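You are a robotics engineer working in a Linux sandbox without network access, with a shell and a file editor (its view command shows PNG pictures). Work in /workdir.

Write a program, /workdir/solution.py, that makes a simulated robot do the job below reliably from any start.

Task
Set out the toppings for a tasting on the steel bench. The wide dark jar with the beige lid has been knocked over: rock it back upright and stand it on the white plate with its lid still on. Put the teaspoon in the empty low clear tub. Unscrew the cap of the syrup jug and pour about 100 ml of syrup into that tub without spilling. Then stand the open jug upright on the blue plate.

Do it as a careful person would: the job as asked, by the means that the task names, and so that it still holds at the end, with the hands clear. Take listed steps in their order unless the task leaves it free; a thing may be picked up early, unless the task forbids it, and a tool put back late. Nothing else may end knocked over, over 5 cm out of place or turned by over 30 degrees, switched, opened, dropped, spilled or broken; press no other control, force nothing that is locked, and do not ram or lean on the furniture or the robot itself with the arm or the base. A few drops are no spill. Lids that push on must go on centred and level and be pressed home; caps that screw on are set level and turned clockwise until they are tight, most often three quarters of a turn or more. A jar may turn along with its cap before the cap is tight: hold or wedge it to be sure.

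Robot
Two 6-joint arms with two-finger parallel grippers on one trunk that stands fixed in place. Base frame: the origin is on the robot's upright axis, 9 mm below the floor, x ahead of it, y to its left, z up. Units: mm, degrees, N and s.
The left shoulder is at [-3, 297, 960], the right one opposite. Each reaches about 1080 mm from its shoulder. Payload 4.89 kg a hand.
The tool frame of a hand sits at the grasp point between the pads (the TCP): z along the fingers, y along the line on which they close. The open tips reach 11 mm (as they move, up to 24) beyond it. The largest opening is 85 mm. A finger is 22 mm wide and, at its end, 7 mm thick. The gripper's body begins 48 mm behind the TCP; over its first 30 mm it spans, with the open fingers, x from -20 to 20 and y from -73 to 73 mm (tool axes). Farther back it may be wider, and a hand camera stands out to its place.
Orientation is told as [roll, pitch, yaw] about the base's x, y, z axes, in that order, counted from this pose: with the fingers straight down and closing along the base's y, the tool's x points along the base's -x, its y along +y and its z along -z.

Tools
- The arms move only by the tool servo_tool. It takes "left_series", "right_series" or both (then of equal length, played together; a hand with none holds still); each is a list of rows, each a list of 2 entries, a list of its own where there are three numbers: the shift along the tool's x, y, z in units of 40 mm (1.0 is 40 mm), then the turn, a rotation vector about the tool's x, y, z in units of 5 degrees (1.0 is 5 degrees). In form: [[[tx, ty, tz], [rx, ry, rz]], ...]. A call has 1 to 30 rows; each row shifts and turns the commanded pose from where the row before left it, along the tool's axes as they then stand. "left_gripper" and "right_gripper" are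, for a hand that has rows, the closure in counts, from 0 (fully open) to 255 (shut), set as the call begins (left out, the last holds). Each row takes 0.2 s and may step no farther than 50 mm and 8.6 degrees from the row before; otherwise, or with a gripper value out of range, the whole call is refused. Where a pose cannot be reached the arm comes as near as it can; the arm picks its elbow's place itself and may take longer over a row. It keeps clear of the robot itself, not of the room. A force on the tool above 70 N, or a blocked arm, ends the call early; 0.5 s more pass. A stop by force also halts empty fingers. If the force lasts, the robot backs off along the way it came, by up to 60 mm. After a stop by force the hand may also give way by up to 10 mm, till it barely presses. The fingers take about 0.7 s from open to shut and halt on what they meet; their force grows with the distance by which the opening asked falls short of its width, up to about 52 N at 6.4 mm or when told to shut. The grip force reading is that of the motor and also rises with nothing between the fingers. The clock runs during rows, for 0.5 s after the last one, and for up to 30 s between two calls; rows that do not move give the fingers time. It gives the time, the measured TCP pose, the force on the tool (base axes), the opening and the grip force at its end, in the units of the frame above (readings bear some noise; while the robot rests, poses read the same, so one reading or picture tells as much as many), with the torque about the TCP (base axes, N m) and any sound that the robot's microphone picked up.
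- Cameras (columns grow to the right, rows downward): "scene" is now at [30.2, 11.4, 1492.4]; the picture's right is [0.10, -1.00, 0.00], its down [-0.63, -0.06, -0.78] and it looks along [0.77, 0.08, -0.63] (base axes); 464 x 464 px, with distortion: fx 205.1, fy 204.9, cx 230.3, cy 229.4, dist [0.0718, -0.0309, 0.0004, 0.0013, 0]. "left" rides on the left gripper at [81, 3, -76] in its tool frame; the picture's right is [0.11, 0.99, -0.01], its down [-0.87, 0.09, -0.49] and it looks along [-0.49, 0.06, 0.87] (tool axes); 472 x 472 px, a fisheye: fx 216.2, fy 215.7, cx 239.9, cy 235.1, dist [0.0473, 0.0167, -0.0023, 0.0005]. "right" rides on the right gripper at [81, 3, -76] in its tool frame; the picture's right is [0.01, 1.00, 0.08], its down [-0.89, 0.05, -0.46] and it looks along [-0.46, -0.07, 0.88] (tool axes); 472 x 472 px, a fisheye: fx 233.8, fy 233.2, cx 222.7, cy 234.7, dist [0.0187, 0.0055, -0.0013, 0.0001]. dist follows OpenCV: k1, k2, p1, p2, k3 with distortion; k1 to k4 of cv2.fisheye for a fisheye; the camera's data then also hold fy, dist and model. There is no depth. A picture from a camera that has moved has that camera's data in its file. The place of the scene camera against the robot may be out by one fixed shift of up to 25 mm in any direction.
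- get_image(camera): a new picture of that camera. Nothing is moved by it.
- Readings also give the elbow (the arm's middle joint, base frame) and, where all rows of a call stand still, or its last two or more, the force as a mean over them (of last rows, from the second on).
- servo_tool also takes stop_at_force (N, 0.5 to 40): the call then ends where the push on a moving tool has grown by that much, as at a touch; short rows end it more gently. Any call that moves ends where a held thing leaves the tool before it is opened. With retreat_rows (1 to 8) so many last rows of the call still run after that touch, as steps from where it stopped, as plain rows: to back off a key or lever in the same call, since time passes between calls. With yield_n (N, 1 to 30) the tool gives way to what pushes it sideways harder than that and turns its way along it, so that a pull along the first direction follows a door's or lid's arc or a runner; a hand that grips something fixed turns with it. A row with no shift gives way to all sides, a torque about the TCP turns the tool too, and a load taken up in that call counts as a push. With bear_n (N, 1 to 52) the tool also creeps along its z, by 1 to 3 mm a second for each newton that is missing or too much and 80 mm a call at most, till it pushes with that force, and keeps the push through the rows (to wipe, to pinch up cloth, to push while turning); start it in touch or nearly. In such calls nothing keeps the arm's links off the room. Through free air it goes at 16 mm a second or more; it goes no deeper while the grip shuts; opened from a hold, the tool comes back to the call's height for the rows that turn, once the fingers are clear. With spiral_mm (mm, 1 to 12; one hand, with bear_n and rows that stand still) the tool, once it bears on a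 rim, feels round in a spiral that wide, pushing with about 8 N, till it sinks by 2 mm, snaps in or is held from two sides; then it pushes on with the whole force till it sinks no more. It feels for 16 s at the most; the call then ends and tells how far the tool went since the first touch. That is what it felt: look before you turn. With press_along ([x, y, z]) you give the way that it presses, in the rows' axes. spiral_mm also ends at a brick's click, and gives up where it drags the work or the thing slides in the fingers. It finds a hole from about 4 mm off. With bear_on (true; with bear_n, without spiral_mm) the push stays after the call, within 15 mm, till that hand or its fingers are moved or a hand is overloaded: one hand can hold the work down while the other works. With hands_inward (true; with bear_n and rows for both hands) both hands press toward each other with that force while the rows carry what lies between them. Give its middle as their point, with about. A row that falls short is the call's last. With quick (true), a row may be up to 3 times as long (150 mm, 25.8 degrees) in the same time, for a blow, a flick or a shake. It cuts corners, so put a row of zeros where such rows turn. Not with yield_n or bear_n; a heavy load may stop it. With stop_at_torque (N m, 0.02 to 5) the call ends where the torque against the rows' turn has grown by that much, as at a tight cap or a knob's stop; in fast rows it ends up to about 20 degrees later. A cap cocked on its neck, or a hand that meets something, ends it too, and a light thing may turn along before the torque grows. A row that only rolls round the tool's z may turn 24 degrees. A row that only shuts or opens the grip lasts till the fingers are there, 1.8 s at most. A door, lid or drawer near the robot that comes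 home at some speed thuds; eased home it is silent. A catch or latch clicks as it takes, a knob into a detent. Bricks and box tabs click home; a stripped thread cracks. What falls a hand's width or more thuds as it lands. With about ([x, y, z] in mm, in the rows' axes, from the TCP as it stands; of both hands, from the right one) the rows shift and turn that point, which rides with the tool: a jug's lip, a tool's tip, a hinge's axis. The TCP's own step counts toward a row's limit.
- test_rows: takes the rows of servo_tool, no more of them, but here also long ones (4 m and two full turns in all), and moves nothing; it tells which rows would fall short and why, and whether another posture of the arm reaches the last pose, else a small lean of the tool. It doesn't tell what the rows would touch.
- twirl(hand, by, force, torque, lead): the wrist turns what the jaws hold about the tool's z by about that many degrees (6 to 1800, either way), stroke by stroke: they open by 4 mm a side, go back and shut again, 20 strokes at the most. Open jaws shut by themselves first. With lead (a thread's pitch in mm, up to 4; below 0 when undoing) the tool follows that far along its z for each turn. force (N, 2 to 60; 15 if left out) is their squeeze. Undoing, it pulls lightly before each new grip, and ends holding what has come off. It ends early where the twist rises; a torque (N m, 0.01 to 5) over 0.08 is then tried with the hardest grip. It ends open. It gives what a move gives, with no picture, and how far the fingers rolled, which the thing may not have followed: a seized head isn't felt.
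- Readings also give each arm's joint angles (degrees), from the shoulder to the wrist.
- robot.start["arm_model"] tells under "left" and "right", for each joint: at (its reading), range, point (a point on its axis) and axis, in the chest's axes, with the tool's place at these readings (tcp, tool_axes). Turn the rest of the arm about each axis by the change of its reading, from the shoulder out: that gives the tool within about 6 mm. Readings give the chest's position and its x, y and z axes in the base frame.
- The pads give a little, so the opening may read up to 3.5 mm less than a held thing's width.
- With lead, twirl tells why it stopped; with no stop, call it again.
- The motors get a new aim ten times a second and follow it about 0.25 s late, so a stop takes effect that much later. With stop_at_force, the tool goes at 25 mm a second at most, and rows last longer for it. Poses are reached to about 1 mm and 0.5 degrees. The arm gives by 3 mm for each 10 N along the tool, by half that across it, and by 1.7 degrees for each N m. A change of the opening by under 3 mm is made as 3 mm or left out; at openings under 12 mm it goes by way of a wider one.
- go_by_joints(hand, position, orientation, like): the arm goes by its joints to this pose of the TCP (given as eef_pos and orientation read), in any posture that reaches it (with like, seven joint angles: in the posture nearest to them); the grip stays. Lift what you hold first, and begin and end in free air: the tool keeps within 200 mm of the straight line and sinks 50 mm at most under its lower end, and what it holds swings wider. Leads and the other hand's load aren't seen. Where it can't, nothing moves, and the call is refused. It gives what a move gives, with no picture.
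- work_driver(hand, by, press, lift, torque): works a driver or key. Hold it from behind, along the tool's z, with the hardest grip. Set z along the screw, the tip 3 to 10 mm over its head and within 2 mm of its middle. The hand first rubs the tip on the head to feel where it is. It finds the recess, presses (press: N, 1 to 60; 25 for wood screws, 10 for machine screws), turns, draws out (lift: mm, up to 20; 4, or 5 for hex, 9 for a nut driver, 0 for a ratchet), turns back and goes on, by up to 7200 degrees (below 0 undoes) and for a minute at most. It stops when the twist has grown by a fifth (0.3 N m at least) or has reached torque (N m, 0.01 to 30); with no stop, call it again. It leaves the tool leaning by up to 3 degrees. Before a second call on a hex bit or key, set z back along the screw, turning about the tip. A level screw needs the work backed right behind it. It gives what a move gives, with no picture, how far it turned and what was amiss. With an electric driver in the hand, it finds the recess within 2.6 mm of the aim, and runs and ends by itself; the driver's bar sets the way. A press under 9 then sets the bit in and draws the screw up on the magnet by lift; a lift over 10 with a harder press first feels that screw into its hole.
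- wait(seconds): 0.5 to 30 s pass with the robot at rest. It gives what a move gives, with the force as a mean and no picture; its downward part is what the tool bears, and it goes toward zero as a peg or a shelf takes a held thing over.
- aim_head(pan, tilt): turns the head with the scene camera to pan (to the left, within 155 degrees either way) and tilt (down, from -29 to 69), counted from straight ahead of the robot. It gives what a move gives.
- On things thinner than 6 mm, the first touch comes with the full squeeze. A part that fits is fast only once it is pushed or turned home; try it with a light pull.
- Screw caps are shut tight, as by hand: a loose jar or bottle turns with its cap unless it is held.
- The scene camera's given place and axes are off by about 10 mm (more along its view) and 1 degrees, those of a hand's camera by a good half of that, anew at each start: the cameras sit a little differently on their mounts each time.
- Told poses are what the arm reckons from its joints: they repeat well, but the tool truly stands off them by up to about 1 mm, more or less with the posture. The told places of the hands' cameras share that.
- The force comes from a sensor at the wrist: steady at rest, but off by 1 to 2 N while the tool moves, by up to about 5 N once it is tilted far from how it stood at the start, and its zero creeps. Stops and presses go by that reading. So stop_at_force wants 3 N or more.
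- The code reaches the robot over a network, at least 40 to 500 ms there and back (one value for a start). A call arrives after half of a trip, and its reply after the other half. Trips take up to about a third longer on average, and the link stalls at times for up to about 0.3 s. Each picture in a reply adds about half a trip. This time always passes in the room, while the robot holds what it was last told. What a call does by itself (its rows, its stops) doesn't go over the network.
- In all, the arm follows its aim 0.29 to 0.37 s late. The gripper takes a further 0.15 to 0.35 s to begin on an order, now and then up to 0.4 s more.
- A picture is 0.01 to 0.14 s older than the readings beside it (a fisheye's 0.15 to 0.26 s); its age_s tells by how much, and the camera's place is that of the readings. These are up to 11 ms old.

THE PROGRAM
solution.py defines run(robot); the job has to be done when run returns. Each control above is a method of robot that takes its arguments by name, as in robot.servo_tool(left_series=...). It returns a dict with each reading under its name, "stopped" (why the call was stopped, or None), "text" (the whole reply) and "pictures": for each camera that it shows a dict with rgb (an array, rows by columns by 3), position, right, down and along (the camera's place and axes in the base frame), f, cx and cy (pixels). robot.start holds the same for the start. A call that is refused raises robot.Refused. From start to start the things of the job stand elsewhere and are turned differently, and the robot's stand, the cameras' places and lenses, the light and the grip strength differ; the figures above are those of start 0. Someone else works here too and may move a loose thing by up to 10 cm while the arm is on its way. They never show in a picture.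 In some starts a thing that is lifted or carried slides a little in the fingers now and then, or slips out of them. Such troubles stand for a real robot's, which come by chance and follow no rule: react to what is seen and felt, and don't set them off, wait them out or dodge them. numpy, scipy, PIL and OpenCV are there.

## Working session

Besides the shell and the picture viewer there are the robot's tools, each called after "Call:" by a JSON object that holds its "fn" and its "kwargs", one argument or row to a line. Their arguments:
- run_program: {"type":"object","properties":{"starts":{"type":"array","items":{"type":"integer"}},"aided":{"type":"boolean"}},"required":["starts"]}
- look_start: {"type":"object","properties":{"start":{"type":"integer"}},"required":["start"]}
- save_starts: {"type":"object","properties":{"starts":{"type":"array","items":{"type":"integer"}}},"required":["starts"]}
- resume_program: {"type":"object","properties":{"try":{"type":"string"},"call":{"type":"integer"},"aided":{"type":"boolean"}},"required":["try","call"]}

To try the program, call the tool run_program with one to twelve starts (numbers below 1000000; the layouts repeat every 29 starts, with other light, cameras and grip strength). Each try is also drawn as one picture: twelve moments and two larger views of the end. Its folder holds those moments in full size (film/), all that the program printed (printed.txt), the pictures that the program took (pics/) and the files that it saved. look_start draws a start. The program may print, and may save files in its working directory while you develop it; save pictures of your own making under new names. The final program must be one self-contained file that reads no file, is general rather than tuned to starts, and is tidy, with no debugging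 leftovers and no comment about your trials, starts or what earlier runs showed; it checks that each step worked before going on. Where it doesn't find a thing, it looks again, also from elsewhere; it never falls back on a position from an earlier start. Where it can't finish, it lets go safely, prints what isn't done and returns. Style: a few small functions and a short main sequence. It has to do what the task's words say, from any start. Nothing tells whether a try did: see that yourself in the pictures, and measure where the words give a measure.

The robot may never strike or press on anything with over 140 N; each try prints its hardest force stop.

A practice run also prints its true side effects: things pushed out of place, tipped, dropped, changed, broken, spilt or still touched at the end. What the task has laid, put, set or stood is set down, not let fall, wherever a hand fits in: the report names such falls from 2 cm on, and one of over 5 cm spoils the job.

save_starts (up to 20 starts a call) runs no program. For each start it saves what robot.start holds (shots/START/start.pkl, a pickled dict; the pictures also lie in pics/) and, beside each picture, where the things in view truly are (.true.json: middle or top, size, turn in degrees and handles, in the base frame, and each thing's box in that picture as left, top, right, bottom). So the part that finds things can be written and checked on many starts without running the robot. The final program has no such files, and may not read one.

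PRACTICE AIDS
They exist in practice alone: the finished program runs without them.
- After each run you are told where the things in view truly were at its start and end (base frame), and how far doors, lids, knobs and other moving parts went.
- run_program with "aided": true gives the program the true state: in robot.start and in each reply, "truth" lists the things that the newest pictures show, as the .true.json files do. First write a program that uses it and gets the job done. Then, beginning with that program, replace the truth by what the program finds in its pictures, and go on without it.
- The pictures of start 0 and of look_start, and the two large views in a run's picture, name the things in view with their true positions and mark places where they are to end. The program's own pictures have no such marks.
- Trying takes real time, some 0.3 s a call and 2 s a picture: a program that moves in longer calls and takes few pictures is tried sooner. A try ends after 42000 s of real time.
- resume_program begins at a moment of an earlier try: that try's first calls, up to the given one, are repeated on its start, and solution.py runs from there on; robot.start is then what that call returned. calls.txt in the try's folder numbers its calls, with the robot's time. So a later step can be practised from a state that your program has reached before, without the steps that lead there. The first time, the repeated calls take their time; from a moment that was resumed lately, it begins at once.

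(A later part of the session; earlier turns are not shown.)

```bash
cd /workdir && cat src/a_core.py src/d_bench.py src/z_main.py
```

```text
"""Set out the tasting: jar onto the white plate, spoon into the tub, 100 ml of syrup, jug onto the blue plate.

Lengths are mm, angles degrees, places in the base frame. A pose is a pair (TCP, 3x3 tool axes).
"""
import itertools
from collections import Counter, deque
from contextlib import contextmanager, suppress
from dataclasses import dataclass
from operator import itemgetter
from typing import Callable

import cv2
import numpy as np
from scipy.spatial.transform import Rotation

X, Y, UP = np.eye(3)
DOWN = np.diag([-1.0, 1.0, -1.0])
STILL = [[0, 0, 0], [0, 0, 0]]
JOINT_RANGE = np.array([[-120, 120], [-60, 100], [7, 158], [-60, 265], [15, 145], [-172, 172]])
FINGER_BALLS = 6
HAND_BALLS = [[0, 0, -95, 42], [0, 0, -160, 45], [0, 0, -242, 65], [75, 0, -95, 32]]
WRIST_AT_ZERO = np.array([[-1.0, 0, 0], [0, 0, -1], [0, -1, 0]])
OPEN = 85                   # the widest opening of the fingers
SHUT_TIPS = 24              # how far the shut fingers reach beyond the TCP
PARKED = [350, 550, 1250]   # where the left hand waits; the right one opposite
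OVERHEAD = 260              # a hand this high over the bench clears all that stands on it
USUAL_BENCH_HEIGHT = 850    # only to aim the first pictures; the true height is felt
MARGIN = 5                  # between the spheres round an arm and the things on the bench
PLATE_FLOOR = 6


class Trouble(Exception):
    """A step did not work out."""


class Blocked(Trouble):
    """No arm has a way to do it, as things stand."""


class Lost(Trouble):
    """Trying again won't help."""


# ---------------------------------------------------------------- geometry

def turn(axis, angle):
    return cv2.Rodrigues(np.asarray(axis, float) * np.radians(angle))[0]


def heading(angle):
    a = np.radians(angle)
    return np.stack([np.cos(a), np.sin(a), 0 * a], -1)


def bearing(vector):
    return np.degrees(np.arctan2(vector[1], vector[0]))


def wrap(angle):
    return (angle + 180) % 360 - 180


def fanned(step, limit=180):
    """Angles either way from 0, the smallest first."""
    return sorted(range(-limit, min(limit, 179) + 1, step), key=abs)


def apart(a, b):
    """Distance in plan view."""
    return np.linalg.norm(np.asarray(a)[..., :2] - np.asarray(b)[..., :2], axis=-1)


def lowest(balls):
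    return (balls[:, 2] - balls[:, 3]).min()


def pitched(azimuth, pitch, roll=0):
    """Tool axes with the fingers `pitch` below level. Unrolled, they close level and the camera trails."""
    return turn(UP, azimuth) @ turn(Y, pitch - 90) @ DOWN @ turn(UP, roll)


def holding(point, axes, ahead):
    """The pose that has `point` so far ahead of the TCP."""
    return point - ahead * axes[:, 2], axes


def shifted(pose, shift):
    return pose[0] + shift, pose[1]


def upright(at, yaw):
    return at, turn(UP, yaw)


def within(frame, pose):
    """A pose given in a thing's own frame, put in the base frame."""
    return frame[0] + frame[1] @ pose[0], frame[1] @ pose[1]


# ---------------------------------------------------------------- arms

class Arm:
    def __init__(self, robot, name):
        self.robot, self.name, self.reply = robot, name, robot.start
        self.mirror = np.diag([1.0, 1 if name == "left" else -1, 1])
        self.base = self.mirror @ [60, 420, 960]
        self.aim = self.pose()
        self.lens = self.aim[1].T @ (robot.start["pictures"][name]["position"] - self.aim[0])
        self.lens_error = np.zeros(3)

    def read(self, what):
        return np.array(self.reply[f"{self.name}_{what}"])

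    def pose(self):
        return self.read("eef_pos"), Rotation.from_euler("xyz", self.read("orientation"), True).as_matrix() @ DOWN

    def forward(self, q):
        swing, hand = turn(UP, -q[0]), turn(Y, q[1] + q[2] - q[3])
        wrist = 425 * turn(Y, q[1]) @ UP + 392 * turn(Y, q[1] + q[2]) @ UP + 100 * hand @ X - 134 * Y
        axes = swing @ hand @ turn(X, q[4]) @ turn(Y, q[5]) @ WRIST_AT_ZERO
        return self.base + self.mirror @ (swing @ wrist + 242 * axes[:, 2]), self.mirror @ axes @ self.mirror

    def joints(self, pose, slack=0):
        """Joint angles for a pose, elbow up and wrist unflipped, or None if it is out of reach."""
        axes = self.mirror @ pose[1] @ self.mirror
        wrist = self.mirror @ (pose[0] - self.base) - 242 * axes[:, 2]
        out = np.sqrt(max(wrist[:2] @ wrist[:2] - 134 ** 2, 0))
        swing = bearing(wrist) + bearing([out, 134])
        m = turn(UP, -swing) @ axes @ WRIST_AT_ZERO.T
        hand = bearing([m[2, 1], m[0, 1]])
        out, up = np.array([out, wrist[2]]) - 100 * heading(-hand)[:2]
        elbow = np.degrees(np.arccos(np.clip((out ** 2 + up ** 2 - 425 ** 2 - 392 ** 2) / (2 * 425 * 392), -1, 1)))
        shoulder = bearing([up, out]) - bearing(425 * X + 392 * heading(elbow))
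        q = np.array([-swing, shoulder, elbow, wrap(shoulder + elbow - hand - 104) + 104,
                      np.degrees(np.arccos(np.clip(m[1, 1], -1, 1))), bearing([-m[1, 2], m[1, 0]])])
        off_trunk = apart(self.mirror @ self.base, -425 * np.sin(np.radians(shoulder)) * heading(swing)) - 140
        return q if min(*q - JOINT_RANGE[:, 0], *JOINT_RANGE[:, 1] - q, off_trunk / 5) >= -slack else None

    def balls(self, q, opening):
        """Spheres (x, y, z, radius) that enclose the hand, the wrist and the forearm."""
        place, axes = self.forward(q)
        tip = [0, opening / 2 + 6, 10 - (opening / 28) ** 2, 13]
        finger = np.array([tip, [0, opening / 2 + 12, -20, 17], [0, 50, -60, 25]])
        hand = np.vstack([finger, finger * [1, -1, 1, 1], HAND_BALLS])
        hand[:, :3] = place + hand[:, :3] @ axes.T
        elbow, forearm = 425 * turn(Y, q[1]) @ UP, 392 * turn(Y, q[1] + q[2]) @ UP
        arm = elbow + [0.5 * forearm, 0.75 * forearm, forearm, forearm - 134 * Y]
        return np.vstack([hand, np.c_[self.base + arm @ (self.mirror @ turn(UP, -q[0])).T, [50, 50, 65, 65]]])

    def send(self, rows, **options):
        self.reply = self.robot.servo_tool(**{f"{self.name}_series": rows}, **options)

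    def follow(self, poses, step=40, swing=7, **options):
        """Go straight from pose to pose. Returns why the robot stopped early, or None."""
        rows, (place, axes) = [], self.aim
        for goal, goal_axes in poses:
            spin = Rotation.from_matrix(axes.T @ goal_axes).as_rotvec(degrees=True)
            count = int(max(np.linalg.norm(goal - place) / step, np.linalg.norm(spin) / swing)) + 1
            for _ in range(count):
                rows.append([(axes.T @ (goal - place) / count / 40).tolist(), (spin / count / 5).tolist()])
                axes = axes @ turn(spin, 1 / count)
            place = goal
        self.aim = poses[-1]
        for first in range(0, len(rows), 30):
            self.send(rows[first:first + 30], **options)
            why = self.reply["stopped"] or next((key for key in self.reply if "out of reach" in key), None)
            if why:
                self.aim = self.pose()
                return why
        return None

    def move(self, *poses, **options):
        why = self.follow(poses, **options)
        if why:
            raise Trouble(f"the {self.name} arm {why}")

    def lifted(self, q, height):
        """The joint angles with the upper arm, then the forearm raised till all of the hand is that high."""
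        while lowest(self.balls(q, OPEN)) < height and q[1] + q[2] > 0:
            q = q - ([0, 1, 0, 1, 0, 0] if q[1] > -10 else [0, 0, 1, 1, 0, 0])
        return q

    def travel(self, pose, height):
        """Swing the arm to a pose by its joints, passing at that height at least."""
        start, end = self.joints(self.aim, slack=90), self.joints(pose)
        if end is None:
            raise Trouble(f"a place is out of the {self.name} arm's reach")
        stops = [start, self.lifted(start, height), self.lifted(end, height), end]
        self.move(*[self.forward(q) for a, b in zip(stops, stops[1:])
                    for q in np.linspace(a, b, int(np.ceil(abs(b - a).max() / 12)) + 1)[1:]], pose, step=48, swing=8)

    def grip(self, opening):
        self.send([STILL], **{f"{self.name}_gripper": int(round(255 - 3 * opening))})

    def push(self):
        """The upward force on the tool at rest."""
        self.send([STILL] * 2)
        self.reply = self.robot.wait(seconds=1)
        return self.read("mean force")[2]


# ---------------------------------------------------------------- what is known of the bench

def posts_of(name, at, yaw):
    """Upright cylinders (x, y, top, radius) that enclose a thing."""
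    return np.array([[*(at + ahead * heading(yaw) + top * UP), radius] for ahead, top, radius in KINDS[name].posts])


def gap(balls, posts):
    beside = apart(balls[:, None], posts) - posts[:, 3]
    above = balls[:, None, 2] - posts[:, 2]
    return (np.hypot(beside.clip(0), above.clip(0)) - balls[:, 3:]).min(initial=np.inf)


class Bench:
    """The arms, the height of the bench top and the place and yaw of each thing that has been seen on it."""

    def __init__(self, robot):
        self.robot = robot
        self.arms = [Arm(robot, "right"), Arm(robot, "left")]
        for arm in self.arms:
            arm.lens_error = lens_error(View(robot.start["pictures"][arm.name], arm.aim, np.zeros(3)))
        self.facing = robot.start["head pan, tilt"][0]
        self.level = USUAL_BENCH_HEIGHT
        self.things, self.clutter, self.outline = {}, np.zeros((0, 4)), None
        self.homes = {}     # where a plate lay before something fell near it
        self.alarms = []    # places from which a thing seemed to have gone
        self.margin = MARGIN
        self.misses = Counter()
        self.syrup, self.pours = 0, 0
        self.active, self.view, self.sides = None, None, deque([0, 35, -35])

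    def spot(self, ahead, left):
        return ahead * heading(self.facing) + left * heading(self.facing + 90) + self.level * UP

    def cells(self, step):
        return self.spot(np.arange(450, 1200, step)[:, None, None], np.arange(-750, 750, step)[:, None])

    def floor(self, at, *but):
        """The point of the bench or of a plate that lies under a place."""
        on_plate = any("plate" in name and apart(at, self.things[name][0]) < 50 for name in self.things.keys() - but)
        return np.array([*at[:2], self.level + PLATE_FLOOR * on_plate])

    def posts(self, *but):
        return np.vstack([self.clutter, *(posts_of(name, *self.things[name]) for name in self.things.keys() - but)])

    def room(self, at, *but):
        """How far a place is from other things and from the edge of what is known to be bench."""
        posts = self.posts(*but)
        return min((apart(posts, at) - posts[:, 3]).min(), cv2.pointPolygonTest(self.outline, at[:2], True))

    def free_spots(self, near, room, *but):
        spots = [at for at in self.cells(35).reshape(-1, 3) if self.room(at, *but) > room]
        return sorted(spots, key=lambda at: apart(at, near))

    def allows(self, arm, poses, opening, posts, spare=0):
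        """Whether the arm can pass through the poses clear of the posts and without unwinding its wrist."""
        last = None
        for pose in poses:
            q = arm.joints(pose, slack=-spare)
            if q is None or (last is not None and abs(q[5] - last[5]) > 120):
                return False
            balls = arm.balls(q, opening)
            if gap(balls, posts) < self.margin + 2 * spare or lowest(balls[FINGER_BALLS:]) < self.level + 8:
                return False
            last = q
        return True

    def arms_for(self, at):
        return sorted(self.arms, key=lambda arm: apart(arm.base, at) - 200 * (arm is self.active))

    def park(self, arm):
        arm.travel((arm.mirror @ PARKED, DOWN), self.level + OVERHEAD)

    def go(self, arm, pose):
        """Bring one arm to a pose, over everything on the bench and with the other arm out of the way."""
        for other in self.arms:
            if other is not arm and self.active is not arm:
                self.park(other)
        self.active = arm
        arm.travel(pose, self.level + OVERHEAD)

    def picture(self):
        arm = self.active
        arm.send([STILL])
        self.view = View(self.robot.get_image(camera=arm.name)["pictures"][arm.name], arm.pose(), arm.lens_error)
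        return self.view

    def clear_side(self, point, distance, pitch, side):
        """The nearest side from which no other tall thing hides a point."""
        posts = self.posts()
        tall = posts[(posts[:, 2] > self.level + 140) & (apart(posts, point) > 55)]

        def leeway(side):
            sight = point - along(distance / 4, distance, 8) * pitched(self.facing + side, pitch)[:, 2]
            return min(0, gap(np.c_[sight, np.linspace(35, 5, 8)], tall))

        return max((side + turned for turned in fanned(25, 75)), key=leeway)

    def look(self, point, distance, pitch, side=0):
        """A picture of a point. From the robot's side and at a slant, the steel doesn't glare."""
        for flatter, swerve in itertools.product(range(0, pitch - 20, 7), (0, 0.5, 1)):
            for arm in self.arms_for(point):
                azimuth = self.facing + side + swerve * wrap(bearing(point - arm.base) - self.facing - side)
                rolled = [pitched(azimuth, pitch - flatter, roll) for roll in fanned(30)]
                for pose in [(point - distance * axes[:, 2] - axes @ arm.lens, axes) for axes in rolled]:
                    if self.allows(arm, [pose], OPEN, self.posts(), spare=5):
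                        self.go(arm, pose)
                        return self.picture()
        raise Trouble("no camera can get to see that place")

    def inspect(self, name, at, side=0):
        height, distance, pitch = KINDS[name].sight
        sight = at + height * UP, distance, pitch - abs(side) // 3
        return self.look(*sight, self.clear_side(*sight, side))

    def survey(self, side=0):
        return [self.look(self.spot(850, left), 500, 58, side) for left in (420, 150, -100, -300, -500)]

    def candidates(self, views, names):
        """Where a thing may be, as (name, place, yaw), those first on which the pictures agree best."""
        found = []
        for name in names:
            fits = [search(view, KINDS[name], self.cells(KINDS[name].blur).reshape(-1, 3), 6) for view in views]
            for score, at, yaw in itertools.chain(*fits):
                support = sum(max(s * (apart(place, at) < 30) for s, place, _ in seen) for seen in fits)
                found.append(((support + score) / KINDS[name].sure, name, at, yaw))
        kept = []
        for _, name, at, yaw in sorted(found, key=itemgetter(0), reverse=True):
            if all(apart(at, other[1]) > 60 for other in kept):
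                kept.append((name, at, yaw))
        return kept

    def triangulate(self, views, name):
        _, at, _ = self.candidates(views, [name])[0]
        return climb(lambda places: sum(KINDS[name].cue(view, places[:, None], X, 3) for view in views), at, [4] * 3)[0]

    def examine(self, names, name, near, side=0):
        """Look closely around a place for a thing in any of its states. Returns (belief, state, place, yaw)."""
        for _ in range(3):
            view = self.inspect(name, near, side)
            places = self.floor(near, name) + grid(range(-140, 141, 4), range(-140, 141, 4), [0])
            fits = [(score / KINDS[state].sure, state, at, yaw)
                    for state in names for score, at, yaw in search(view, KINDS[state], places, 3)]
            belief, name, at, yaw = max(fits, key=itemgetter(0))
            if belief < 0.7 or apart(at, near) < 20:
                break
            near = at
        return belief, name, at, yaw

    def forget(self, *names):
        for name in names:
            self.things.pop(name, None)

    def note(self, names, sightings):
        """Keep the first sighting that is sure, or else the best that is nearly so. Returns its state or None."""
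        best = 0.8, None
        for sighting in sightings:
            best = max(best, sighting, key=itemgetter(0))
            if best[0] >= 1:
                break
        if best[1]:
            self.forget(*names)
            self.things[best[1]] = best[2:]
        return best[1]

    def leads(self, names, views):
        """Where to look for a thing: as a survey suggests, by the things that may hide it, then from either side."""
        yield from self.candidates(views, names)[:3]
        yield from [(names[0], *thing) for thing in self.things.values()]
        for side in (-25, 25):
            yield from self.candidates(self.survey(side), names)[:3]

    def hunt(self, names, views):
        if state := self.note(names, (self.examine(names, name, at) for name, at, _ in self.leads(names, views))):
            return state
        raise Lost(f"the {names[0]} is nowhere to be seen")

    def locate(self, *names):
        """Find a thing afresh, first where it was and then anywhere. Returns the state that it is in."""
        sightings = (self.examine(names, name, self.things[name][0], side)
                     for name in self.things.keys() & names for side in self.sides)
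        return self.note(names, sightings) or self.hunt(names, self.survey())

    def front_edge(self, views):
        """The distance and the bearing of the bench's front edge, where bright steel gives way to darker floor."""
        lines = grid(range(400, 800, 5), self.facing + np.arange(-30, 30))
        inward = heading(lines[:, 1:])
        points = lines[:, :1, None] * inward + along(-500, 500, 50) * np.cross(UP, inward) + self.level * UP
        lit = [np.where(cv2.erode(view.grey, np.ones((9, 9))) > 3.5, view.grey, np.nan) for view in views]
        return lines[sum(view.edge(layer, points, -7 * inward, 0.2) for view, layer in zip(views, lit)).argmax()]

    def draw_outline(self, edge, inward):
        """Known to be bench top is what lies between the things, and between them and the front edge."""
        points = np.vstack([post[:3] + (post[3] + 15) * ROUND for post in self.posts()])
        depth = points @ heading(inward) - edge
        corners = np.vstack([points - np.outer(back, heading(inward)) for back in (depth, depth.clip(max=0))])
        self.outline = cv2.convexHull(np.float32(corners[:, :2]))

    def map_clutter(self, views, edge, inward):
        """Note what else stands on the bench: whatever no picture shows as bare steel or tape."""
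        cells, bare = self.cells(5), []
        rings = [post[:3] + (post[3] + 15) * ROUND for post in self.posts()]
        for view in views:
            tape = np.float32((view.yellow > 0.7) & (view.red > 0))
            layer = np.maximum(view.bare, cv2.dilate(tape, np.ones((13, 13))))
            for ring in rings:
                corners = np.transpose(view.pixels(np.vstack([ring + 10 * UP, ring * [1, 1, 0] + self.level * UP])))
                cv2.fillConvexPoly(layer, cv2.convexHull(np.int32(corners)), np.nan)
            bare.append(view.read(layer, cells))
        taken = (np.fmax.reduce(bare) < 0.5) & (cells @ heading(inward) > edge + 30)
        taken = cv2.erode(np.uint8(taken), np.ones((3, 3)))[::3, ::3]
        self.clutter = np.insert(cells[::3, ::3][taken > 0] + 55 * UP, 3, 15, axis=1)

    def touch(self, arm, pose, leeway):
        """Lower the shut fingers through a pose till they meet something. Returns whether they did."""
        self.go(arm, shifted(pose, 50 * UP))
        arm.grip(0)
        return bool(arm.follow([shifted(pose, -leeway * UP)], step=2.5, stop_at_force=5))

    def feel_level(self):
        """Touch a free spot with the fingertips to learn the height of the bench."""
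        for at in self.free_spots(self.spot(750, -150), 80):
            for arm in self.arms_for(at):
                pose = holding(at, pitched(bearing(at - arm.base), 90), SHUT_TIPS)
                if self.allows(arm, [shifted(pose, 50 * UP), pose], 0, self.posts(), spare=10):
                    felt, tips = self.touch(arm, pose, 50), arm.aim[0][2] - SHUT_TIPS
                    arm.move(shifted(pose, 50 * UP))
                    arm.grip(OPEN)
                    if felt:
                        return tips
        raise Trouble("the bench top can't be felt")

    def reconsider(self, trouble):
        """Next time look from another side and, if the way seemed blocked, plan with less room to spare."""
        self.sides.rotate()
        if isinstance(trouble, Blocked):
            self.margin = max(self.margin - 3, -10)
            self.clutter[:, 2:] = np.maximum(self.clutter[:, 2:] - [8, 2], [self.level + 15, 5])

    def take_stock(self):
        views = self.survey(self.sides[0] // 2)
        self.level = np.median([self.triangulate(views, name)[2] for name in ("blue plate", "white plate", "jug")])
        for names in (["jug"], ["jar", "lying jar"], ["white plate"], ["blue plate"], ["spoon"], ["tub"]):
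            self.hunt(names, views)
        edge = self.front_edge(views)
        self.draw_outline(*edge)
        self.map_clutter(views, *edge)
        self.level = self.feel_level()
        self.things = {name: (at * [1, 1, 0] + self.level * UP, yaw) for name, (at, yaw) in self.things.items()}
        return True


# ---------------------------------------------------------------- the job

STEPS = {
    "finding the things": Bench.take_stock,
    "standing the jar on the white plate": stand_jar,
    "putting the spoon in the tub": put_spoon,
    "unscrewing the cap": open_syrup,
    "pouring the syrup": pour_syrup,
    "standing the jug on the blue plate": stand_jug,
}


def persist(step, bench, moves=12):
    bench.margin = MARGIN
    for _ in range(moves):
        try:
            if step(bench):
                return
        except Lost:
            raise
        except Trouble as trouble:
            print(f"Looking again, as {trouble}.")
            bench.reconsider(trouble)
    raise Lost("it failed too often")


def run(robot):
    bench, undone = Bench(robot), list(STEPS)
    try:
        while undone:
            persist(STEPS[undone[0]], bench)
            undone.pop(0)
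        print(f"The tasting is set out, with about {bench.syrup:.0f} ml of syrup.")
        if bench.syrup < ENOUGH:
            print("Not done: the rest of the portion, as no more came out of the jug.")
    except (Trouble, robot.Refused) as trouble:
        print(f"Stopping, as {trouble}. Not done: {'; '.join(undone)}.")
    with suppress(Trouble, robot.Refused):
        bench.park(bench.active or bench.arms[0])
```

```bash
cd /workdir && cat src/e_carry.py
```

```text
# ---------------------------------------------------------------- picking up and setting down

@dataclass
class Hold:
    """How a thing is gripped."""
    opening: float      # of the fingers as they come and go
    width: float        # of the thing between them
    grasps: list        # tool poses in the thing's own frame, the best first
    shows: str = None   # what the hand's camera can make out of it from just above such a grasp


def all_round(height, ahead, pitches, azimuths=fanned(15)):
    return [holding(height * UP, pitched(azimuth, pitch, roll), ahead)
            for pitch in pitches for roll in ((0,) if pitch == 90 else (0, 180)) for azimuth in azimuths]


def spoon_grasps():
    """Across the stem, with the lowest corner of the fingertips on the bench."""
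    ways = grid((90, 75, 60, 100, 45, 115, 130, 140), fanned(11, 22), (0, 180), (56, 36, 78, 98))
    for pitch, lean, roll, back in sorted(ways, key=lambda way: abs(way - [85, 0, 0, 52]) @ [1, 3, 0, 1.5]):
        axes = turn(X, lean) @ pitched(0, pitch, roll)
        yield holding(-back * X + abs(axes[2]) @ [11, 14, 11] * UP, axes, SHUT_TIPS - 11)


OFF_HANDLE = [turned + side for turned in fanned(15, 30) for side in (0, 180)]
HOLDS = {
    "lying jar": Hold(OPEN, 81, [], "lying lid"),
    "jar": Hold(OPEN, 81, all_round(146, 0, (90, 70, 50)), "jar"),
    "spoon": Hold(26, 6, list(spoon_grasps()), "spoon"),
    "jug": Hold(60, 41, all_round(206, 11, (90, 65, 45, 30)), "jug"),
    "open jug": Hold(55, 32, all_round(194, 10, (90, 65, 45, 30, 22), OFF_HANDLE)),
    "cap": Hold(60, 41, all_round(18, 11, (90, 65, 45)), "cap"),
}
HANDLE = Hold(35, 10, [], "open jug")
FINGERTIPS = Hold(0, 0, [])
HOVER = 70 * UP


def slid(start, end, count):
    """Evenly spaced frames from one to another."""
    spin = Rotation.from_matrix(end[1] @ start[1].T).as_rotvec(degrees=True)
    return [(start[0] + part * (end[0] - start[0]), turn(spin, part) @ start[1]) for part in np.linspace(0, 1, count)]


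def route(bench, name, start, end):
    """Frames that take a thing from above one place to above another, round what lies between or low over it."""
    posts, size = bench.posts(name), max(abs(ahead) + radius for ahead, _, radius in KINDS[name].posts)
    turning = (start[0] + end[0]) / 2 + grid(fanned(40, 160), fanned(40, 160), [0])
    turning = turning[[index == 0 or bench.room(at, name) > 40 for index, at in enumerate(turning)]]
    paths = np.concatenate([np.linspace(start[0], turning, 13)[:-1], np.linspace(turning, end[0], 13)])
    beside = apart(paths[:, :, None], posts) - posts[:, 3]
    crossed = (beside < beside[[0, -1]].min(0).clip(size - 12, size + 12) - 2).any(0)
    heights = np.where(crossed, posts[:, 2], 0).max(1, initial=max(start[0][2], end[0][2])) + 14
    best = np.argmin(apart(start[0], turning) + apart(turning, end[0]) + 8 * heights)
    return [(np.array([*at[:2], heights[best]]), axes) for at, (_, axes) in zip(paths[::4, best], slid(start, end, 7))]


def lowest_first(bench, name, goals):
    here = upright(*bench.things[name])
    return sorted(goals, key=lambda goal: route(bench, name, here, goal)[0][0][2] > bench.level + 40)


def plan_carry(bench, name, here, goals, posts):
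    """An arm, a grasp and the thing's frames on its way to the first goal that can be served; None if there is none."""
    hold = HOLDS[name]
    usable = [(arm, grasp) for grasp in sorted(hold.grasps, key=lambda grasp: bench.misses[id(grasp)])
              for arm in bench.arms_for(here[0]) if bench.allows(arm, [within(here, grasp)], hold.opening, posts)]
    for goal in goals:
        around = posts[apart(posts, goal[0]) > 20]
        for arm, grasp in usable:
            tipped_over = goal[1][2, 2] < 0.99 and within(goal, grasp)[1][2, 2] > -0.6
            if not tipped_over and bench.allows(arm, [within(goal, grasp)], hold.opening, around):
                frames = [here, *route(bench, name, here, goal), goal]
                way = [within(frame, grasp) for frame in (shifted(here, HOVER), *frames, shifted(goal, HOVER))]
                if bench.allows(arm, way, hold.opening, around):
                    return arm, grasp, frames
    return None


def last_look(bench, name, kind):
    """The small shift of a thing from where it was thought to be, as the hand's camera sees it from just above."""
    (at, yaw), axes = bench.things[name], bench.active.aim[1]
    score, seen, _ = fit(bench.picture(), kind, [*at[:2], yaw], at[2])
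    print("DEV hover", name, round(score, 2), seen - at)
    across = unit(axes[:, 1] * [1, 1, 0])
    shift = across * ((seen - at) @ across)
    shift += (seen - at - shift) * axes[2, 2] ** 4    # the flatter the view, the less it tells of distance
    if score < 0.5 * kind.sure or np.linalg.norm(shift) > 10:
        raise Trouble(f"the {name} has moved")
    return shift


def approach(bench, arm, name, pose, hold):
    """Lower the fingers round a thing. Returns by how much the pose had to be shifted."""
    bench.go(arm, shifted(pose, HOVER))
    shift = last_look(bench, name, KINDS[hold.shows]) if hold.shows else np.zeros(3)
    arm.grip(hold.opening)
    arm.aim = arm.pose()
    arm.move(shifted(pose, shift + HOVER / 2))
    arm.move(shifted(pose, shift), step=5, stop_at_force=15)
    return shift


def holds(arm, hold):
    return abs(arm.read("opening") - hold.width) < 5 and arm.read("grasp_force") > 5


def seize(arm, hold):
    arm.grip(0)
    if not holds(arm, hold):
        raise Trouble("the fingers missed")


def pinch(arm, hold):
    """Grip no harder than need be, so that the thing can swivel between the pads."""
    for short in np.arange(2, 9, 2 / 3):
        arm.grip(hold.width - short)
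        if arm.read("grasp_force") > 15:
            break
        arm.grip(hold.opening)
    if not holds(arm, hold):
        raise Trouble("the fingers missed")


def set_down(arm, pose):
    arm.move(shifted(pose, 12 * UP), step=5, stop_at_force=15)
    arm.follow([shifted(pose, -UP)], step=2.5, stop_at_force=15)


@contextmanager
def handling(bench, arm, hold):
    """However the work ends, the hand lets go and rises clear."""
    try:
        yield
    finally:
        arm.grip(hold.opening)
        arm.follow([shifted(arm.aim, HOVER)], step=12)
        arm.grip(OPEN)


def check_target(bench, name):
    """Look past what the hand holds at the thing that it is heading for."""
    at, yaw = bench.things[name]
    places = at + grid(range(-120, 121, 4), range(-120, 121, 4), [0])
    score, seen, _ = max(search(bench.picture(), KINDS[name], places, 4), key=itemgetter(0))
    print("DEV target", name, round(score, 2), seen - at)
    if score > 0.33 and apart(seen, at) > 14 and all(apart(at, alarm) > 14 for alarm in bench.alarms):
        bench.things[name] = seen, yaw
        bench.alarms.append(at)
        raise Trouble(f"the {name} has moved")


def progress(arm, way):
    return np.argmin([np.linalg.norm(pose[0] - arm.aim[0]) for pose in way])


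def planned(bench, planner, name):
    """The plan that a planner finds among the other things. If only the jug is in the way, it is stood aside."""
    if plan := planner(bench.posts(name)):
        return plan
    others = bench.posts(name, "jug")
    if not planner(others):
        raise Blocked(f"no arm has a way to move the {name}")
    at, yaw = bench.things[bench.locate("jug")]
    spots = (spot for spot in bench.free_spots(at, 80, "jug") if planner(np.vstack([others, [*spot + 210 * UP, 90]])))
    goals = [upright(spot, yaw + turned) for spot in itertools.islice(spots, 12) for turned in fanned(30, 30)]
    carry(bench, "jug", lowest_first(bench, "jug", goals))
    raise Trouble("the jug was in the way")


def carry(bench, name, goals, onto=None):
    """Pick a thing up and set it down at one of the goals; if what it is to stand on has gone, put it back."""
    here = upright(*bench.things[name])
    arm, grasp, frames = planned(bench, lambda posts: plan_carry(bench, name, here, goals, posts), name)
    hold, (first, *over, last) = HOLDS[name], [within(frame, grasp) for frame in frames]
    with handling(bench, arm, hold):
        bench.misses[id(grasp)] += 1
        shift = approach(bench, arm, name, first, hold)
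        first, over[0] = shifted(first, shift), shifted(over[0], shift)
        seize(arm, hold)
        bench.misses.clear()
        try:
            arm.move(over[0], step=7)
            arm.move(*over[1:], step=20)
            if onto:
                check_target(bench, onto)
            set_down(arm, last)
            bench.things[name] = frames[-1][0], bearing(frames[-1][1][:, 0])
        except Trouble:
            if holds(arm, hold):
                arm.move(*over[progress(arm, over)::-1], step=20)
                set_down(arm, first)
            else:
                bench.things[name] = bench.floor(frames[progress(arm, over) + 1][0]), bench.things[name][1]
                if onto and apart(bench.things[name][0], bench.things[onto][0]) < 200:
                    bench.homes[onto] = bench.things[onto][0]
            raise


def bring(bench, name, goals, onto=None):
    """Carry a thing to one of the goals or, if no arm can do that in one go, to a spot from which one can."""
    try:
        return carry(bench, name, goals, onto)
    except Blocked:
        at, yaw = bench.things[name]
    middle = np.mean([ahead for ahead, _, _ in KINDS[name].posts])
    for spot, turned in itertools.product(bench.free_spots((at + goals[0][0]) / 2, 85, name)[:80:2], fanned(45, 90)):
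        stop = upright(spot - middle * heading(yaw + turned), yaw + turned)
        if (plan_carry(bench, name, upright(at, yaw), [stop], bench.posts(name, "jug"))
                and plan_carry(bench, name, stop, goals, bench.posts(name, "jug") + [0, 0, 5, 5])):
            return carry(bench, name, [stop])
    raise Blocked(f"no arm has a way to move the {name}")
```

```bash
cd /workdir && cat src/f_steps.py
```

```text
# ---------------------------------------------------------------- the jar and the spoon
# A step looks at how things stand, returns True if its part is done, and otherwise makes one move toward that.

def drag(bench, plate, goal):
    """Slide a plate to a place, with the fingertips pressed lightly on its floor."""
    centre = bench.things[plate][0]
    spot = bench.floor(centre + 25 * unit(goal - centre))
    for pitch, arm, turned in itertools.product((90, 65, 45, 35), bench.arms_for(spot), fanned(30, 60)):
        touch = holding(spot, pitched(bearing(spot - arm.base) + turned, pitch), SHUT_TIPS)
        if bench.allows(arm, [shifted(touch, HOVER), touch, shifted(touch, goal - centre)], 0, bench.posts(plate)):
            with handling(bench, arm, FINGERTIPS):
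                bench.touch(arm, touch, 20)
                arm.move(shifted(arm.aim, -5 * UP), shifted(arm.aim, goal - centre - 5 * UP), step=5)
                print("DEV drag", arm.read("force"))
            return


def on_plate(bench, name, plate):
    """Whether a thing stands on the middle of a plate; if not, carry it there.

    If it slipped on the way and shoved the plate, it is stood aside first and the plate is slid back.
    """
    (at, yaw), centre = bench.things[name], bench.things[plate][0]
    home = bench.homes.pop(plate, centre)
    if apart(home, centre) > 35:
        if apart(home, at) < 146:
            bench.homes[plate] = home
            spots = [spot for spot in bench.free_spots(at, 70, name) if apart(spot, home) > 170]
            bring(bench, name, [upright(spot, yaw) for spot in spots[:20]])
        else:
            drag(bench, plate, home)
    elif apart(at, centre) > 16:
        bring(bench, name, [upright(bench.floor(centre), yaw + turned) for turned in fanned(15)], onto=plate)
    else:
        return True
    return False


def rocking(at, yaw, pitch, spin, drag):
    """Tool poses that raise the lying jar by its lid, over the edge of its base.

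    The hand turns with the jar. To keep that within reach, the jar may spin as it rises, and be drawn closer.
    """
    poses = []
    for angle in range(0, 91, 6):
        lid = turn(Y, angle) @ [-148, 0, 46]
        edge = [147 - min(drag, lid[0] + 148), 0, np.interp(angle, [0, 45, 90], [-1, -3, -1])]
        axes = turn(Y, angle) @ turn(X, spin * angle / 90) @ pitched(0, pitch)
        poses.append(within(upright(at, yaw), (edge + lid, axes)))
    return poses


def plan_rocking(bench, posts):
    """An arm, its way, and the place where the jar comes to stand; None if there is no way."""
    at, yaw = bench.things["lying jar"]
    grasps = [(arm, pitch) for pitch in (50, 60, 42, 72) for arm in bench.arms_for(at)
              if bench.allows(arm, [(at + 45 * UP, pitched(yaw, pitch))], OPEN, posts)]
    for spin, drag in sorted(grid(fanned(45, 135), range(0, 151, 50)), key=lambda way: abs(way) @ [2, 1]):
        stand = at + (193 - drag) * heading(yaw)
        crowded = drag < 100 and gap(np.array([[*stand, 46]]), posts) < 20    # drawn farther, it stands where it lay
        if crowded or all(apart(stand, arm.base) > 975 for arm in bench.arms):
            continue
        for arm, pitch in grasps:
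            way = rocking(at, yaw, pitch, spin, drag)
            if bench.allows(arm, [shifted(way[0], HOVER), *way, shifted(way[-1], HOVER)], OPEN, posts, spare=1):
                return arm, way, stand
    return None


def rock_upright(bench):
    arm, way, stand = planned(bench, lambda posts: plan_rocking(bench, posts), "lying jar")
    hold = HOLDS["lying jar"]
    with handling(bench, arm, hold):
        shift = approach(bench, arm, "lying jar", way[0], hold)
        seize(arm, hold)
        arm.move(*[shifted(pose, shift) for pose in way], step=10, swing=5)
        bench.things["jar"] = stand, bench.things.pop("lying jar")[1]


def stand_jar(bench):
    bench.locate("white plate")
    if bench.locate("jar", "lying jar") == "lying jar":
        rock_upright(bench)
        return False
    return on_plate(bench, "jar", "white plate")


def leaning_in(at, yaw):
    """The frame of a spoon that is about to rest in a tub, bowl down and handle over the rim."""
    return within(upright(at, yaw), (np.array([11, 0, 14]), turn(Y, 42)))


def find_tub(bench):
    """Find the tub by its rim and, unless that is known, see from above whether and which way the spoon leans in it."""
    at, _ = bench.things[bench.locate("tub")]
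    if "leaning spoon" in bench.things and apart(at, bench.things["leaning spoon"][0]) < 12:
        return
    guesses = at * [1, 1, 0] + grid([-3, 0, 3], [-3, 0, 3], range(0, 360, 4))
    scores = scorer(bench.inspect("leaning spoon", at), leaning_spoon, at[2], 2)(guesses)
    print("DEV leaning", scores.max().round(2), guesses[scores.argmax()])
    if scores.max() > KINDS["leaning spoon"].sure or "leaning spoon" in bench.things:
        bench.forget("spoon")
        bench.things["leaning spoon"] = at, guesses[scores.argmax(), 2]


def put_spoon(bench):
    find_tub(bench)
    if "leaning spoon" in bench.things:
        return True
    bench.locate("spoon")
    tub_at, yaw = bench.things["tub"][0], bench.things["spoon"][1]
    rest, _ = plan_station(bench, "jug", "spoon")
    yaws = [yaw + turned for turned in fanned(15) if abs(wrap(yaw + turned - bearing(tub_at - rest))) > 85]
    bring(bench, "spoon", [leaning_in(tub_at, angle) for angle in yaws], onto="tub")
    return False


# ---------------------------------------------------------------- the syrup
# The full jug is too heavy to be tipped in the fingers alone. So they pinch its handle like a hinge, and the front
# edge of its base, the heel, rests on the unscrewed cap; that also lifts the neck over the rim of the tub.

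HANGING = 22        # the jug's tilt when it hangs by its handle
STEEPEST = 88
REST_TO_TUB = 209
PORTION, ENOUGH = 100, 88       # ml
ML_PER_DEGREE = 25


def tilted(at, yaw, tilt):
    """The frame of a jug that stood there and has been tipped over its heel, away from its handle."""
    heel, axes = np.array([-45, 0, 4]), turn(Y, -tilt)
    return within(upright(at, yaw), (heel - axes @ heel, axes))


def by_handle(frame, pitch, sag=0):
    """The tool pose that pinches the bend of the handle, with the camera looking over the jug."""
    return holding(frame[0] + frame[1] @ [43, 0, 178 + sag], pitched(bearing(frame[1][:, 1]) + 90, pitch, 180), 11)


def pouring(rest, tub_at, tilt, steepest, sag=0):
    """The tool pose with the heel on the cap; the jug is drawn back as needed to keep its shoulder off the rim."""
    way = unit(tub_at - rest)
    frame = tilted(tub_at - 255 * way + np.interp(tilt, [40, 60], [16, 20]) * UP, bearing(-way), tilt)
    lip = frame[0] + frame[1] @ [-16, 0, 205]
    return by_handle(shifted(frame, min(0, (tub_at - lip) @ way - 26) * way), min(45 + tilt, steepest), sag)


def lifting(at, yaw, turning=True):
    """Tool poses that tip the jug up by its handle till it hangs, with or without the hand turning along."""
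    way = [by_handle(tilted(at, yaw, tilt), 45 + turning * tilt) for tilt in np.linspace(0, HANGING, 5)]
    return [*way, shifted(way[-1], 32 * UP)]


def plan_pour(bench, rest, *but, spare=0):
    """The arm and its steepest pitch for a pour with the cap at `rest`, or None."""
    tub_at, spoon_in_tub = bench.things["tub"][0], bench.things.get("leaning spoon")
    way, but = unit(tub_at - rest), ("tub", "leaning spoon", "cap", *but)
    strip = rest + along(-25, 120, 6) * way
    if (abs(apart(rest, tub_at) - REST_TO_TUB) > 7 or bench.room(rest, *but) < 45 + 2 * spare
            or gap(np.insert(strip, 3, 55 + 2 * spare, axis=1), bench.posts(*but)) < 0
            or (spoon_in_tub and abs(wrap(bearing(way) - spoon_in_tub[1])) < 55 + spare)):
        return None
    for steepest, arm in itertools.product((100, 88, 75), bench.arms_for(tub_at)):
        poses = [pouring(rest, tub_at, tilt, steepest) for tilt in np.linspace(HANGING, STEEPEST, 7)]
        if bench.allows(arm, [shifted(poses[0], HOVER / 2), *poses], 10, bench.posts(*but), spare):
            return arm, steepest
    return None


def over_cap(arm, at):
    return at + 217 * UP + HOVER, pitched(bearing(at - arm.base), 90)


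def is_stand(bench, arm, at, yaw, rest, *but, spare=0):
    """Whether the jug, standing so, can be unscrewed and then be lifted onto the cap by its handle."""
    if not 110 + spare < apart(at, rest) < 270 - 2 * spare or bench.room(at, "cap", *but) < 60 + 2 * spare:
        return False
    posts, way = bench.posts("cap", *but), lifting(at, yaw)
    swept = np.insert(at - along(0, 45, 2) * heading(yaw) + along(0, 85, 2) * UP, 3, 58 + 2 * spare, axis=1)
    return (gap(swept, posts) > 0 and bench.allows(arm, [shifted(way[0], HOVER), *way], 35, posts, spare)
            and ("cap" in bench.things or bench.allows(arm, [over_cap(arm, at)], 60, posts, spare)))


def cap_rests(bench, *but):
    """Places for the cap from which an arm can pour, the best first, each with that arm and the margin to plan with."""
    ring = bench.things["tub"][0] - REST_TO_TUB * heading(np.array(fanned(4)))
    lying = [bench.things["cap"][0]] if "cap" in bench.things else []
    for rests, spare, margin in ((lying, 0, 8), (lying, 0, 3), (ring, 5, 8), (ring, 2, 3)):
        plans = [(rest, *plan) for rest in rests if (plan := plan_pour(bench, rest, *but, spare=spare))]
        plans.sort(key=lambda plan: -3 * plan[2] - min(110, bench.room(plan[0], "cap", *but)))
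        yield from ((rest, arm, margin) for rest, arm, _ in plans)


def plan_station(bench, jug, *but):
    """A place for the cap, and the frames that the jug may be moved to for the pour; none if it can stay."""
    jug_at, jug_yaw = bench.things[jug]
    for rest, arm, margin in cap_rests(bench, jug, *but):
        behind = bearing(rest - bench.things["tub"][0])
        if abs(wrap(jug_yaw - behind)) < 115 and is_stand(bench, arm, jug_at, jug_yaw, rest, jug, *but):
            return rest, []
        spots = [jug_at, *(rest + along(122, 242, 6)[:, None] * ROUND).reshape(-1, 3)]
        spots.sort(key=lambda at: 3 * apart(at, rest) + apart(at, jug_at))
        stands = (upright(at, behind + turned) for at in spots for turned in fanned(25, 100)
                  if is_stand(bench, arm, at, behind + turned, rest, jug, *but, spare=margin))
        if stands := list(itertools.islice(stands, 60)):
            return rest, stands
    raise Blocked("there is no room to pour beside the tub")


def loosen(arm, place, azimuth):
    """Break the cap loose while pressing the jug onto the bench, harder as long as it turns along."""
    press, stiffness = 0, 2
    for force in (20, 35, 50, 63):
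        press = min(force / stiffness, press + 10)
        arm.move(*[(place - press * UP, pitched(azimuth + turned, 90)) for turned in (0, 30)], step=4, swing=3)
        azimuth, stiffness = azimuth + 30, max(arm.read("force")[2] / press, 1)
        print("DEV loosen", round(press), arm.read("wrist_torque")[2], arm.read("force"), arm.read("grasp_force"))
        if abs(arm.read("wrist_torque")[2]) < 0.15:
            break
    arm.move(arm.pose(), step=4)
    return azimuth


def plan_unscrew(bench, rest):
    """An arm that can work on the cap from above, and its pose for setting the cap down."""
    at, _ = bench.things["jug"]
    spots = [rest, *bench.free_spots(rest, 75)]
    for spot, arm, turned in itertools.product(spots, bench.arms_for(at), fanned(30, 150)):
        on_bench = spot + 29 * UP, pitched(bearing(spot - arm.base) + turned, 90)
        way = [over_cap(arm, at), shifted(on_bench, 220 * UP), on_bench]
        if bench.allows(arm, way, HOLDS["jug"].opening, bench.posts()):
            return arm, on_bench
    raise Blocked("no arm has a way to set the cap down")


def unscrew(bench, rest):
    arm, on_bench = plan_unscrew(bench, rest)
    hold, place = HOLDS["jug"], bench.things["jug"][0] + 217 * UP
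    middle = bearing(place - arm.base)
    with handling(bench, arm, hold):
        place = place + approach(bench, arm, "jug", (place, pitched(middle - 45, 90)), hold)
        seize(arm, hold)
        azimuth = loosen(arm, place, middle - 45)
        for stroke in range(4):
            arm.grip(hold.opening)
            arm.move(*[(place, pitched(angle, 90)) for angle in np.linspace(azimuth, middle - 105, 4)], swing=8.5)
            empty, azimuth = arm.push(), middle + 105
            seize(arm, hold)
            helix = [(place + turned / 105 * UP, pitched(middle - 105 + turned, 90)) for turned in (70, 140, 210)]
            arm.move(*helix, swing=8.5)
            place = arm.aim[0]
            if stroke > 0:
                arm.move(shifted(arm.aim, 8 * UP), step=4)
                load = empty - arm.push()
                print("DEV lift", stroke, load, arm.read("opening"))
                if load < 3:
                    break
                arm.move(shifted(arm.aim, -8 * UP), step=4)
        else:
            raise Trouble("the cap doesn't come off")
        bench.things["open jug"] = bench.things.pop("jug")
        bench.things["cap"] = bench.floor(on_bench[0]), 0
        above = shifted(arm.aim, 30 * UP)
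        arm.move(above, (above[0], pitched(middle, 90)), *[shifted(on_bench, up * UP) for up in (220, 25)], step=25)
        set_down(arm, on_bench)


def open_syrup(bench):
    find_tub(bench)
    if bench.locate("jug", "open jug") == "open jug":
        return True
    rest, stands = plan_station(bench, "jug")
    if stands:
        bring(bench, "jug", lowest_first(bench, "jug", stands))
    else:
        unscrew(bench, rest)
    return False


def meter(bench, tilting):
    """Pour in short dips, looking into the tub after each, till it holds the portion or no more comes."""
    tub_at, tilt, flow, dry = bench.things["tub"][0], 70, 0, 0
    bench.syrup = syrup_in(bench.view, tub_at)
    while bench.syrup < 0.95 * PORTION and dry < 3:
        seconds = np.clip((PORTION - bench.syrup) / max(flow, 15), 0.6, 3 if flow > 1.5 else 1)
        if tilt == STEEPEST and dry:
            seconds = 6
        dip = [tilt - 4, *[tilt] * int(1 + 5 * seconds), tilt - 4, tilt - 8]
        bench.active.move(*map(tilting, dip), step=8, swing=3)
        before, bench.syrup = bench.syrup, syrup_in(bench.picture(), tub_at)
        flow = (bench.syrup - before) / (seconds + 0.3)
        print("DEV pour", round(tilt, 1), round(seconds, 1), round(bench.syrup), round(flow, 1), bench.active.read("force"), bench.active.read("wrist_torque"), bench.active.read("opening"))
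        dry += tilt == STEEPEST and flow < 2
        tilt += (bench.syrup - before) / ML_PER_DEGREE + np.interp(flow, [0, 3, 6, 12], [1.7, 0.7, 0, -1])
        tilt = min(tilt, STEEPEST)
    bench.pours += 1


def land_heel(arm, pose):
    """Lower the hanging jug till the cap bears its heel. Returns how far it has sagged in the fingers."""
    touched = arm.follow([shifted(pose, -8 * UP)], step=1, stop_at_force=6)
    sag = arm.aim[0][2] - pose[0][2] - 4
    print("DEV landed", bool(touched), sag.round(1), arm.read("force"))
    if not touched or not holds(arm, HANDLE) or abs(sag) > 5.5:
        raise Trouble("the jug has slid in the fingers")
    return sag


def pour(bench, arm, steepest):
    def tilting(tilt):
        return pouring(bench.things["cap"][0], bench.things["tub"][0], tilt, steepest, sag)

    (at, yaw), sag = bench.things["open jug"], 0
    with handling(bench, arm, HANDLE):
        at = at + approach(bench, arm, "open jug", lifting(at, yaw)[0], HANDLE)
        pinch(arm, HANDLE)
        back = [*lifting(at, yaw, turning=False), shifted(tilting(HANGING), 16 * UP)]
        try:
            arm.move(*lifting(at, yaw), back[-1], step=10, swing=3)
            sag = land_heel(arm, tilting(HANGING))
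            tipping = [tilting(tilt) for tilt in range(HANGING, 65, 6)]
            back += tipping
            arm.move(*tipping, step=10, swing=3)
            check_target(bench, "tub")
            meter(bench, tilting)
        finally:
            if holds(arm, HANDLE):
                arm.move(*back[progress(arm, back)::-1], step=10, swing=3)


def pour_syrup(bench):
    if bench.syrup > ENOUGH or bench.pours == 3:
        return True
    find_tub(bench)
    bench.locate("cap")
    bench.locate("open jug")
    rest, stands = plan_station(bench, "open jug")
    if stands:
        bring(bench, "open jug", lowest_first(bench, "open jug", stands))
    elif apart(rest, bench.things["cap"][0]) > 0:
        bring(bench, "cap", [upright(rest, turned) for turned in fanned(30)])
    else:
        pour(bench, *plan_pour(bench, rest, "open jug"))
    return False


def stand_jug(bench):
    bench.locate("blue plate")
    bench.locate("open jug")
    return on_plate(bench, "open jug", "blue plate")
```

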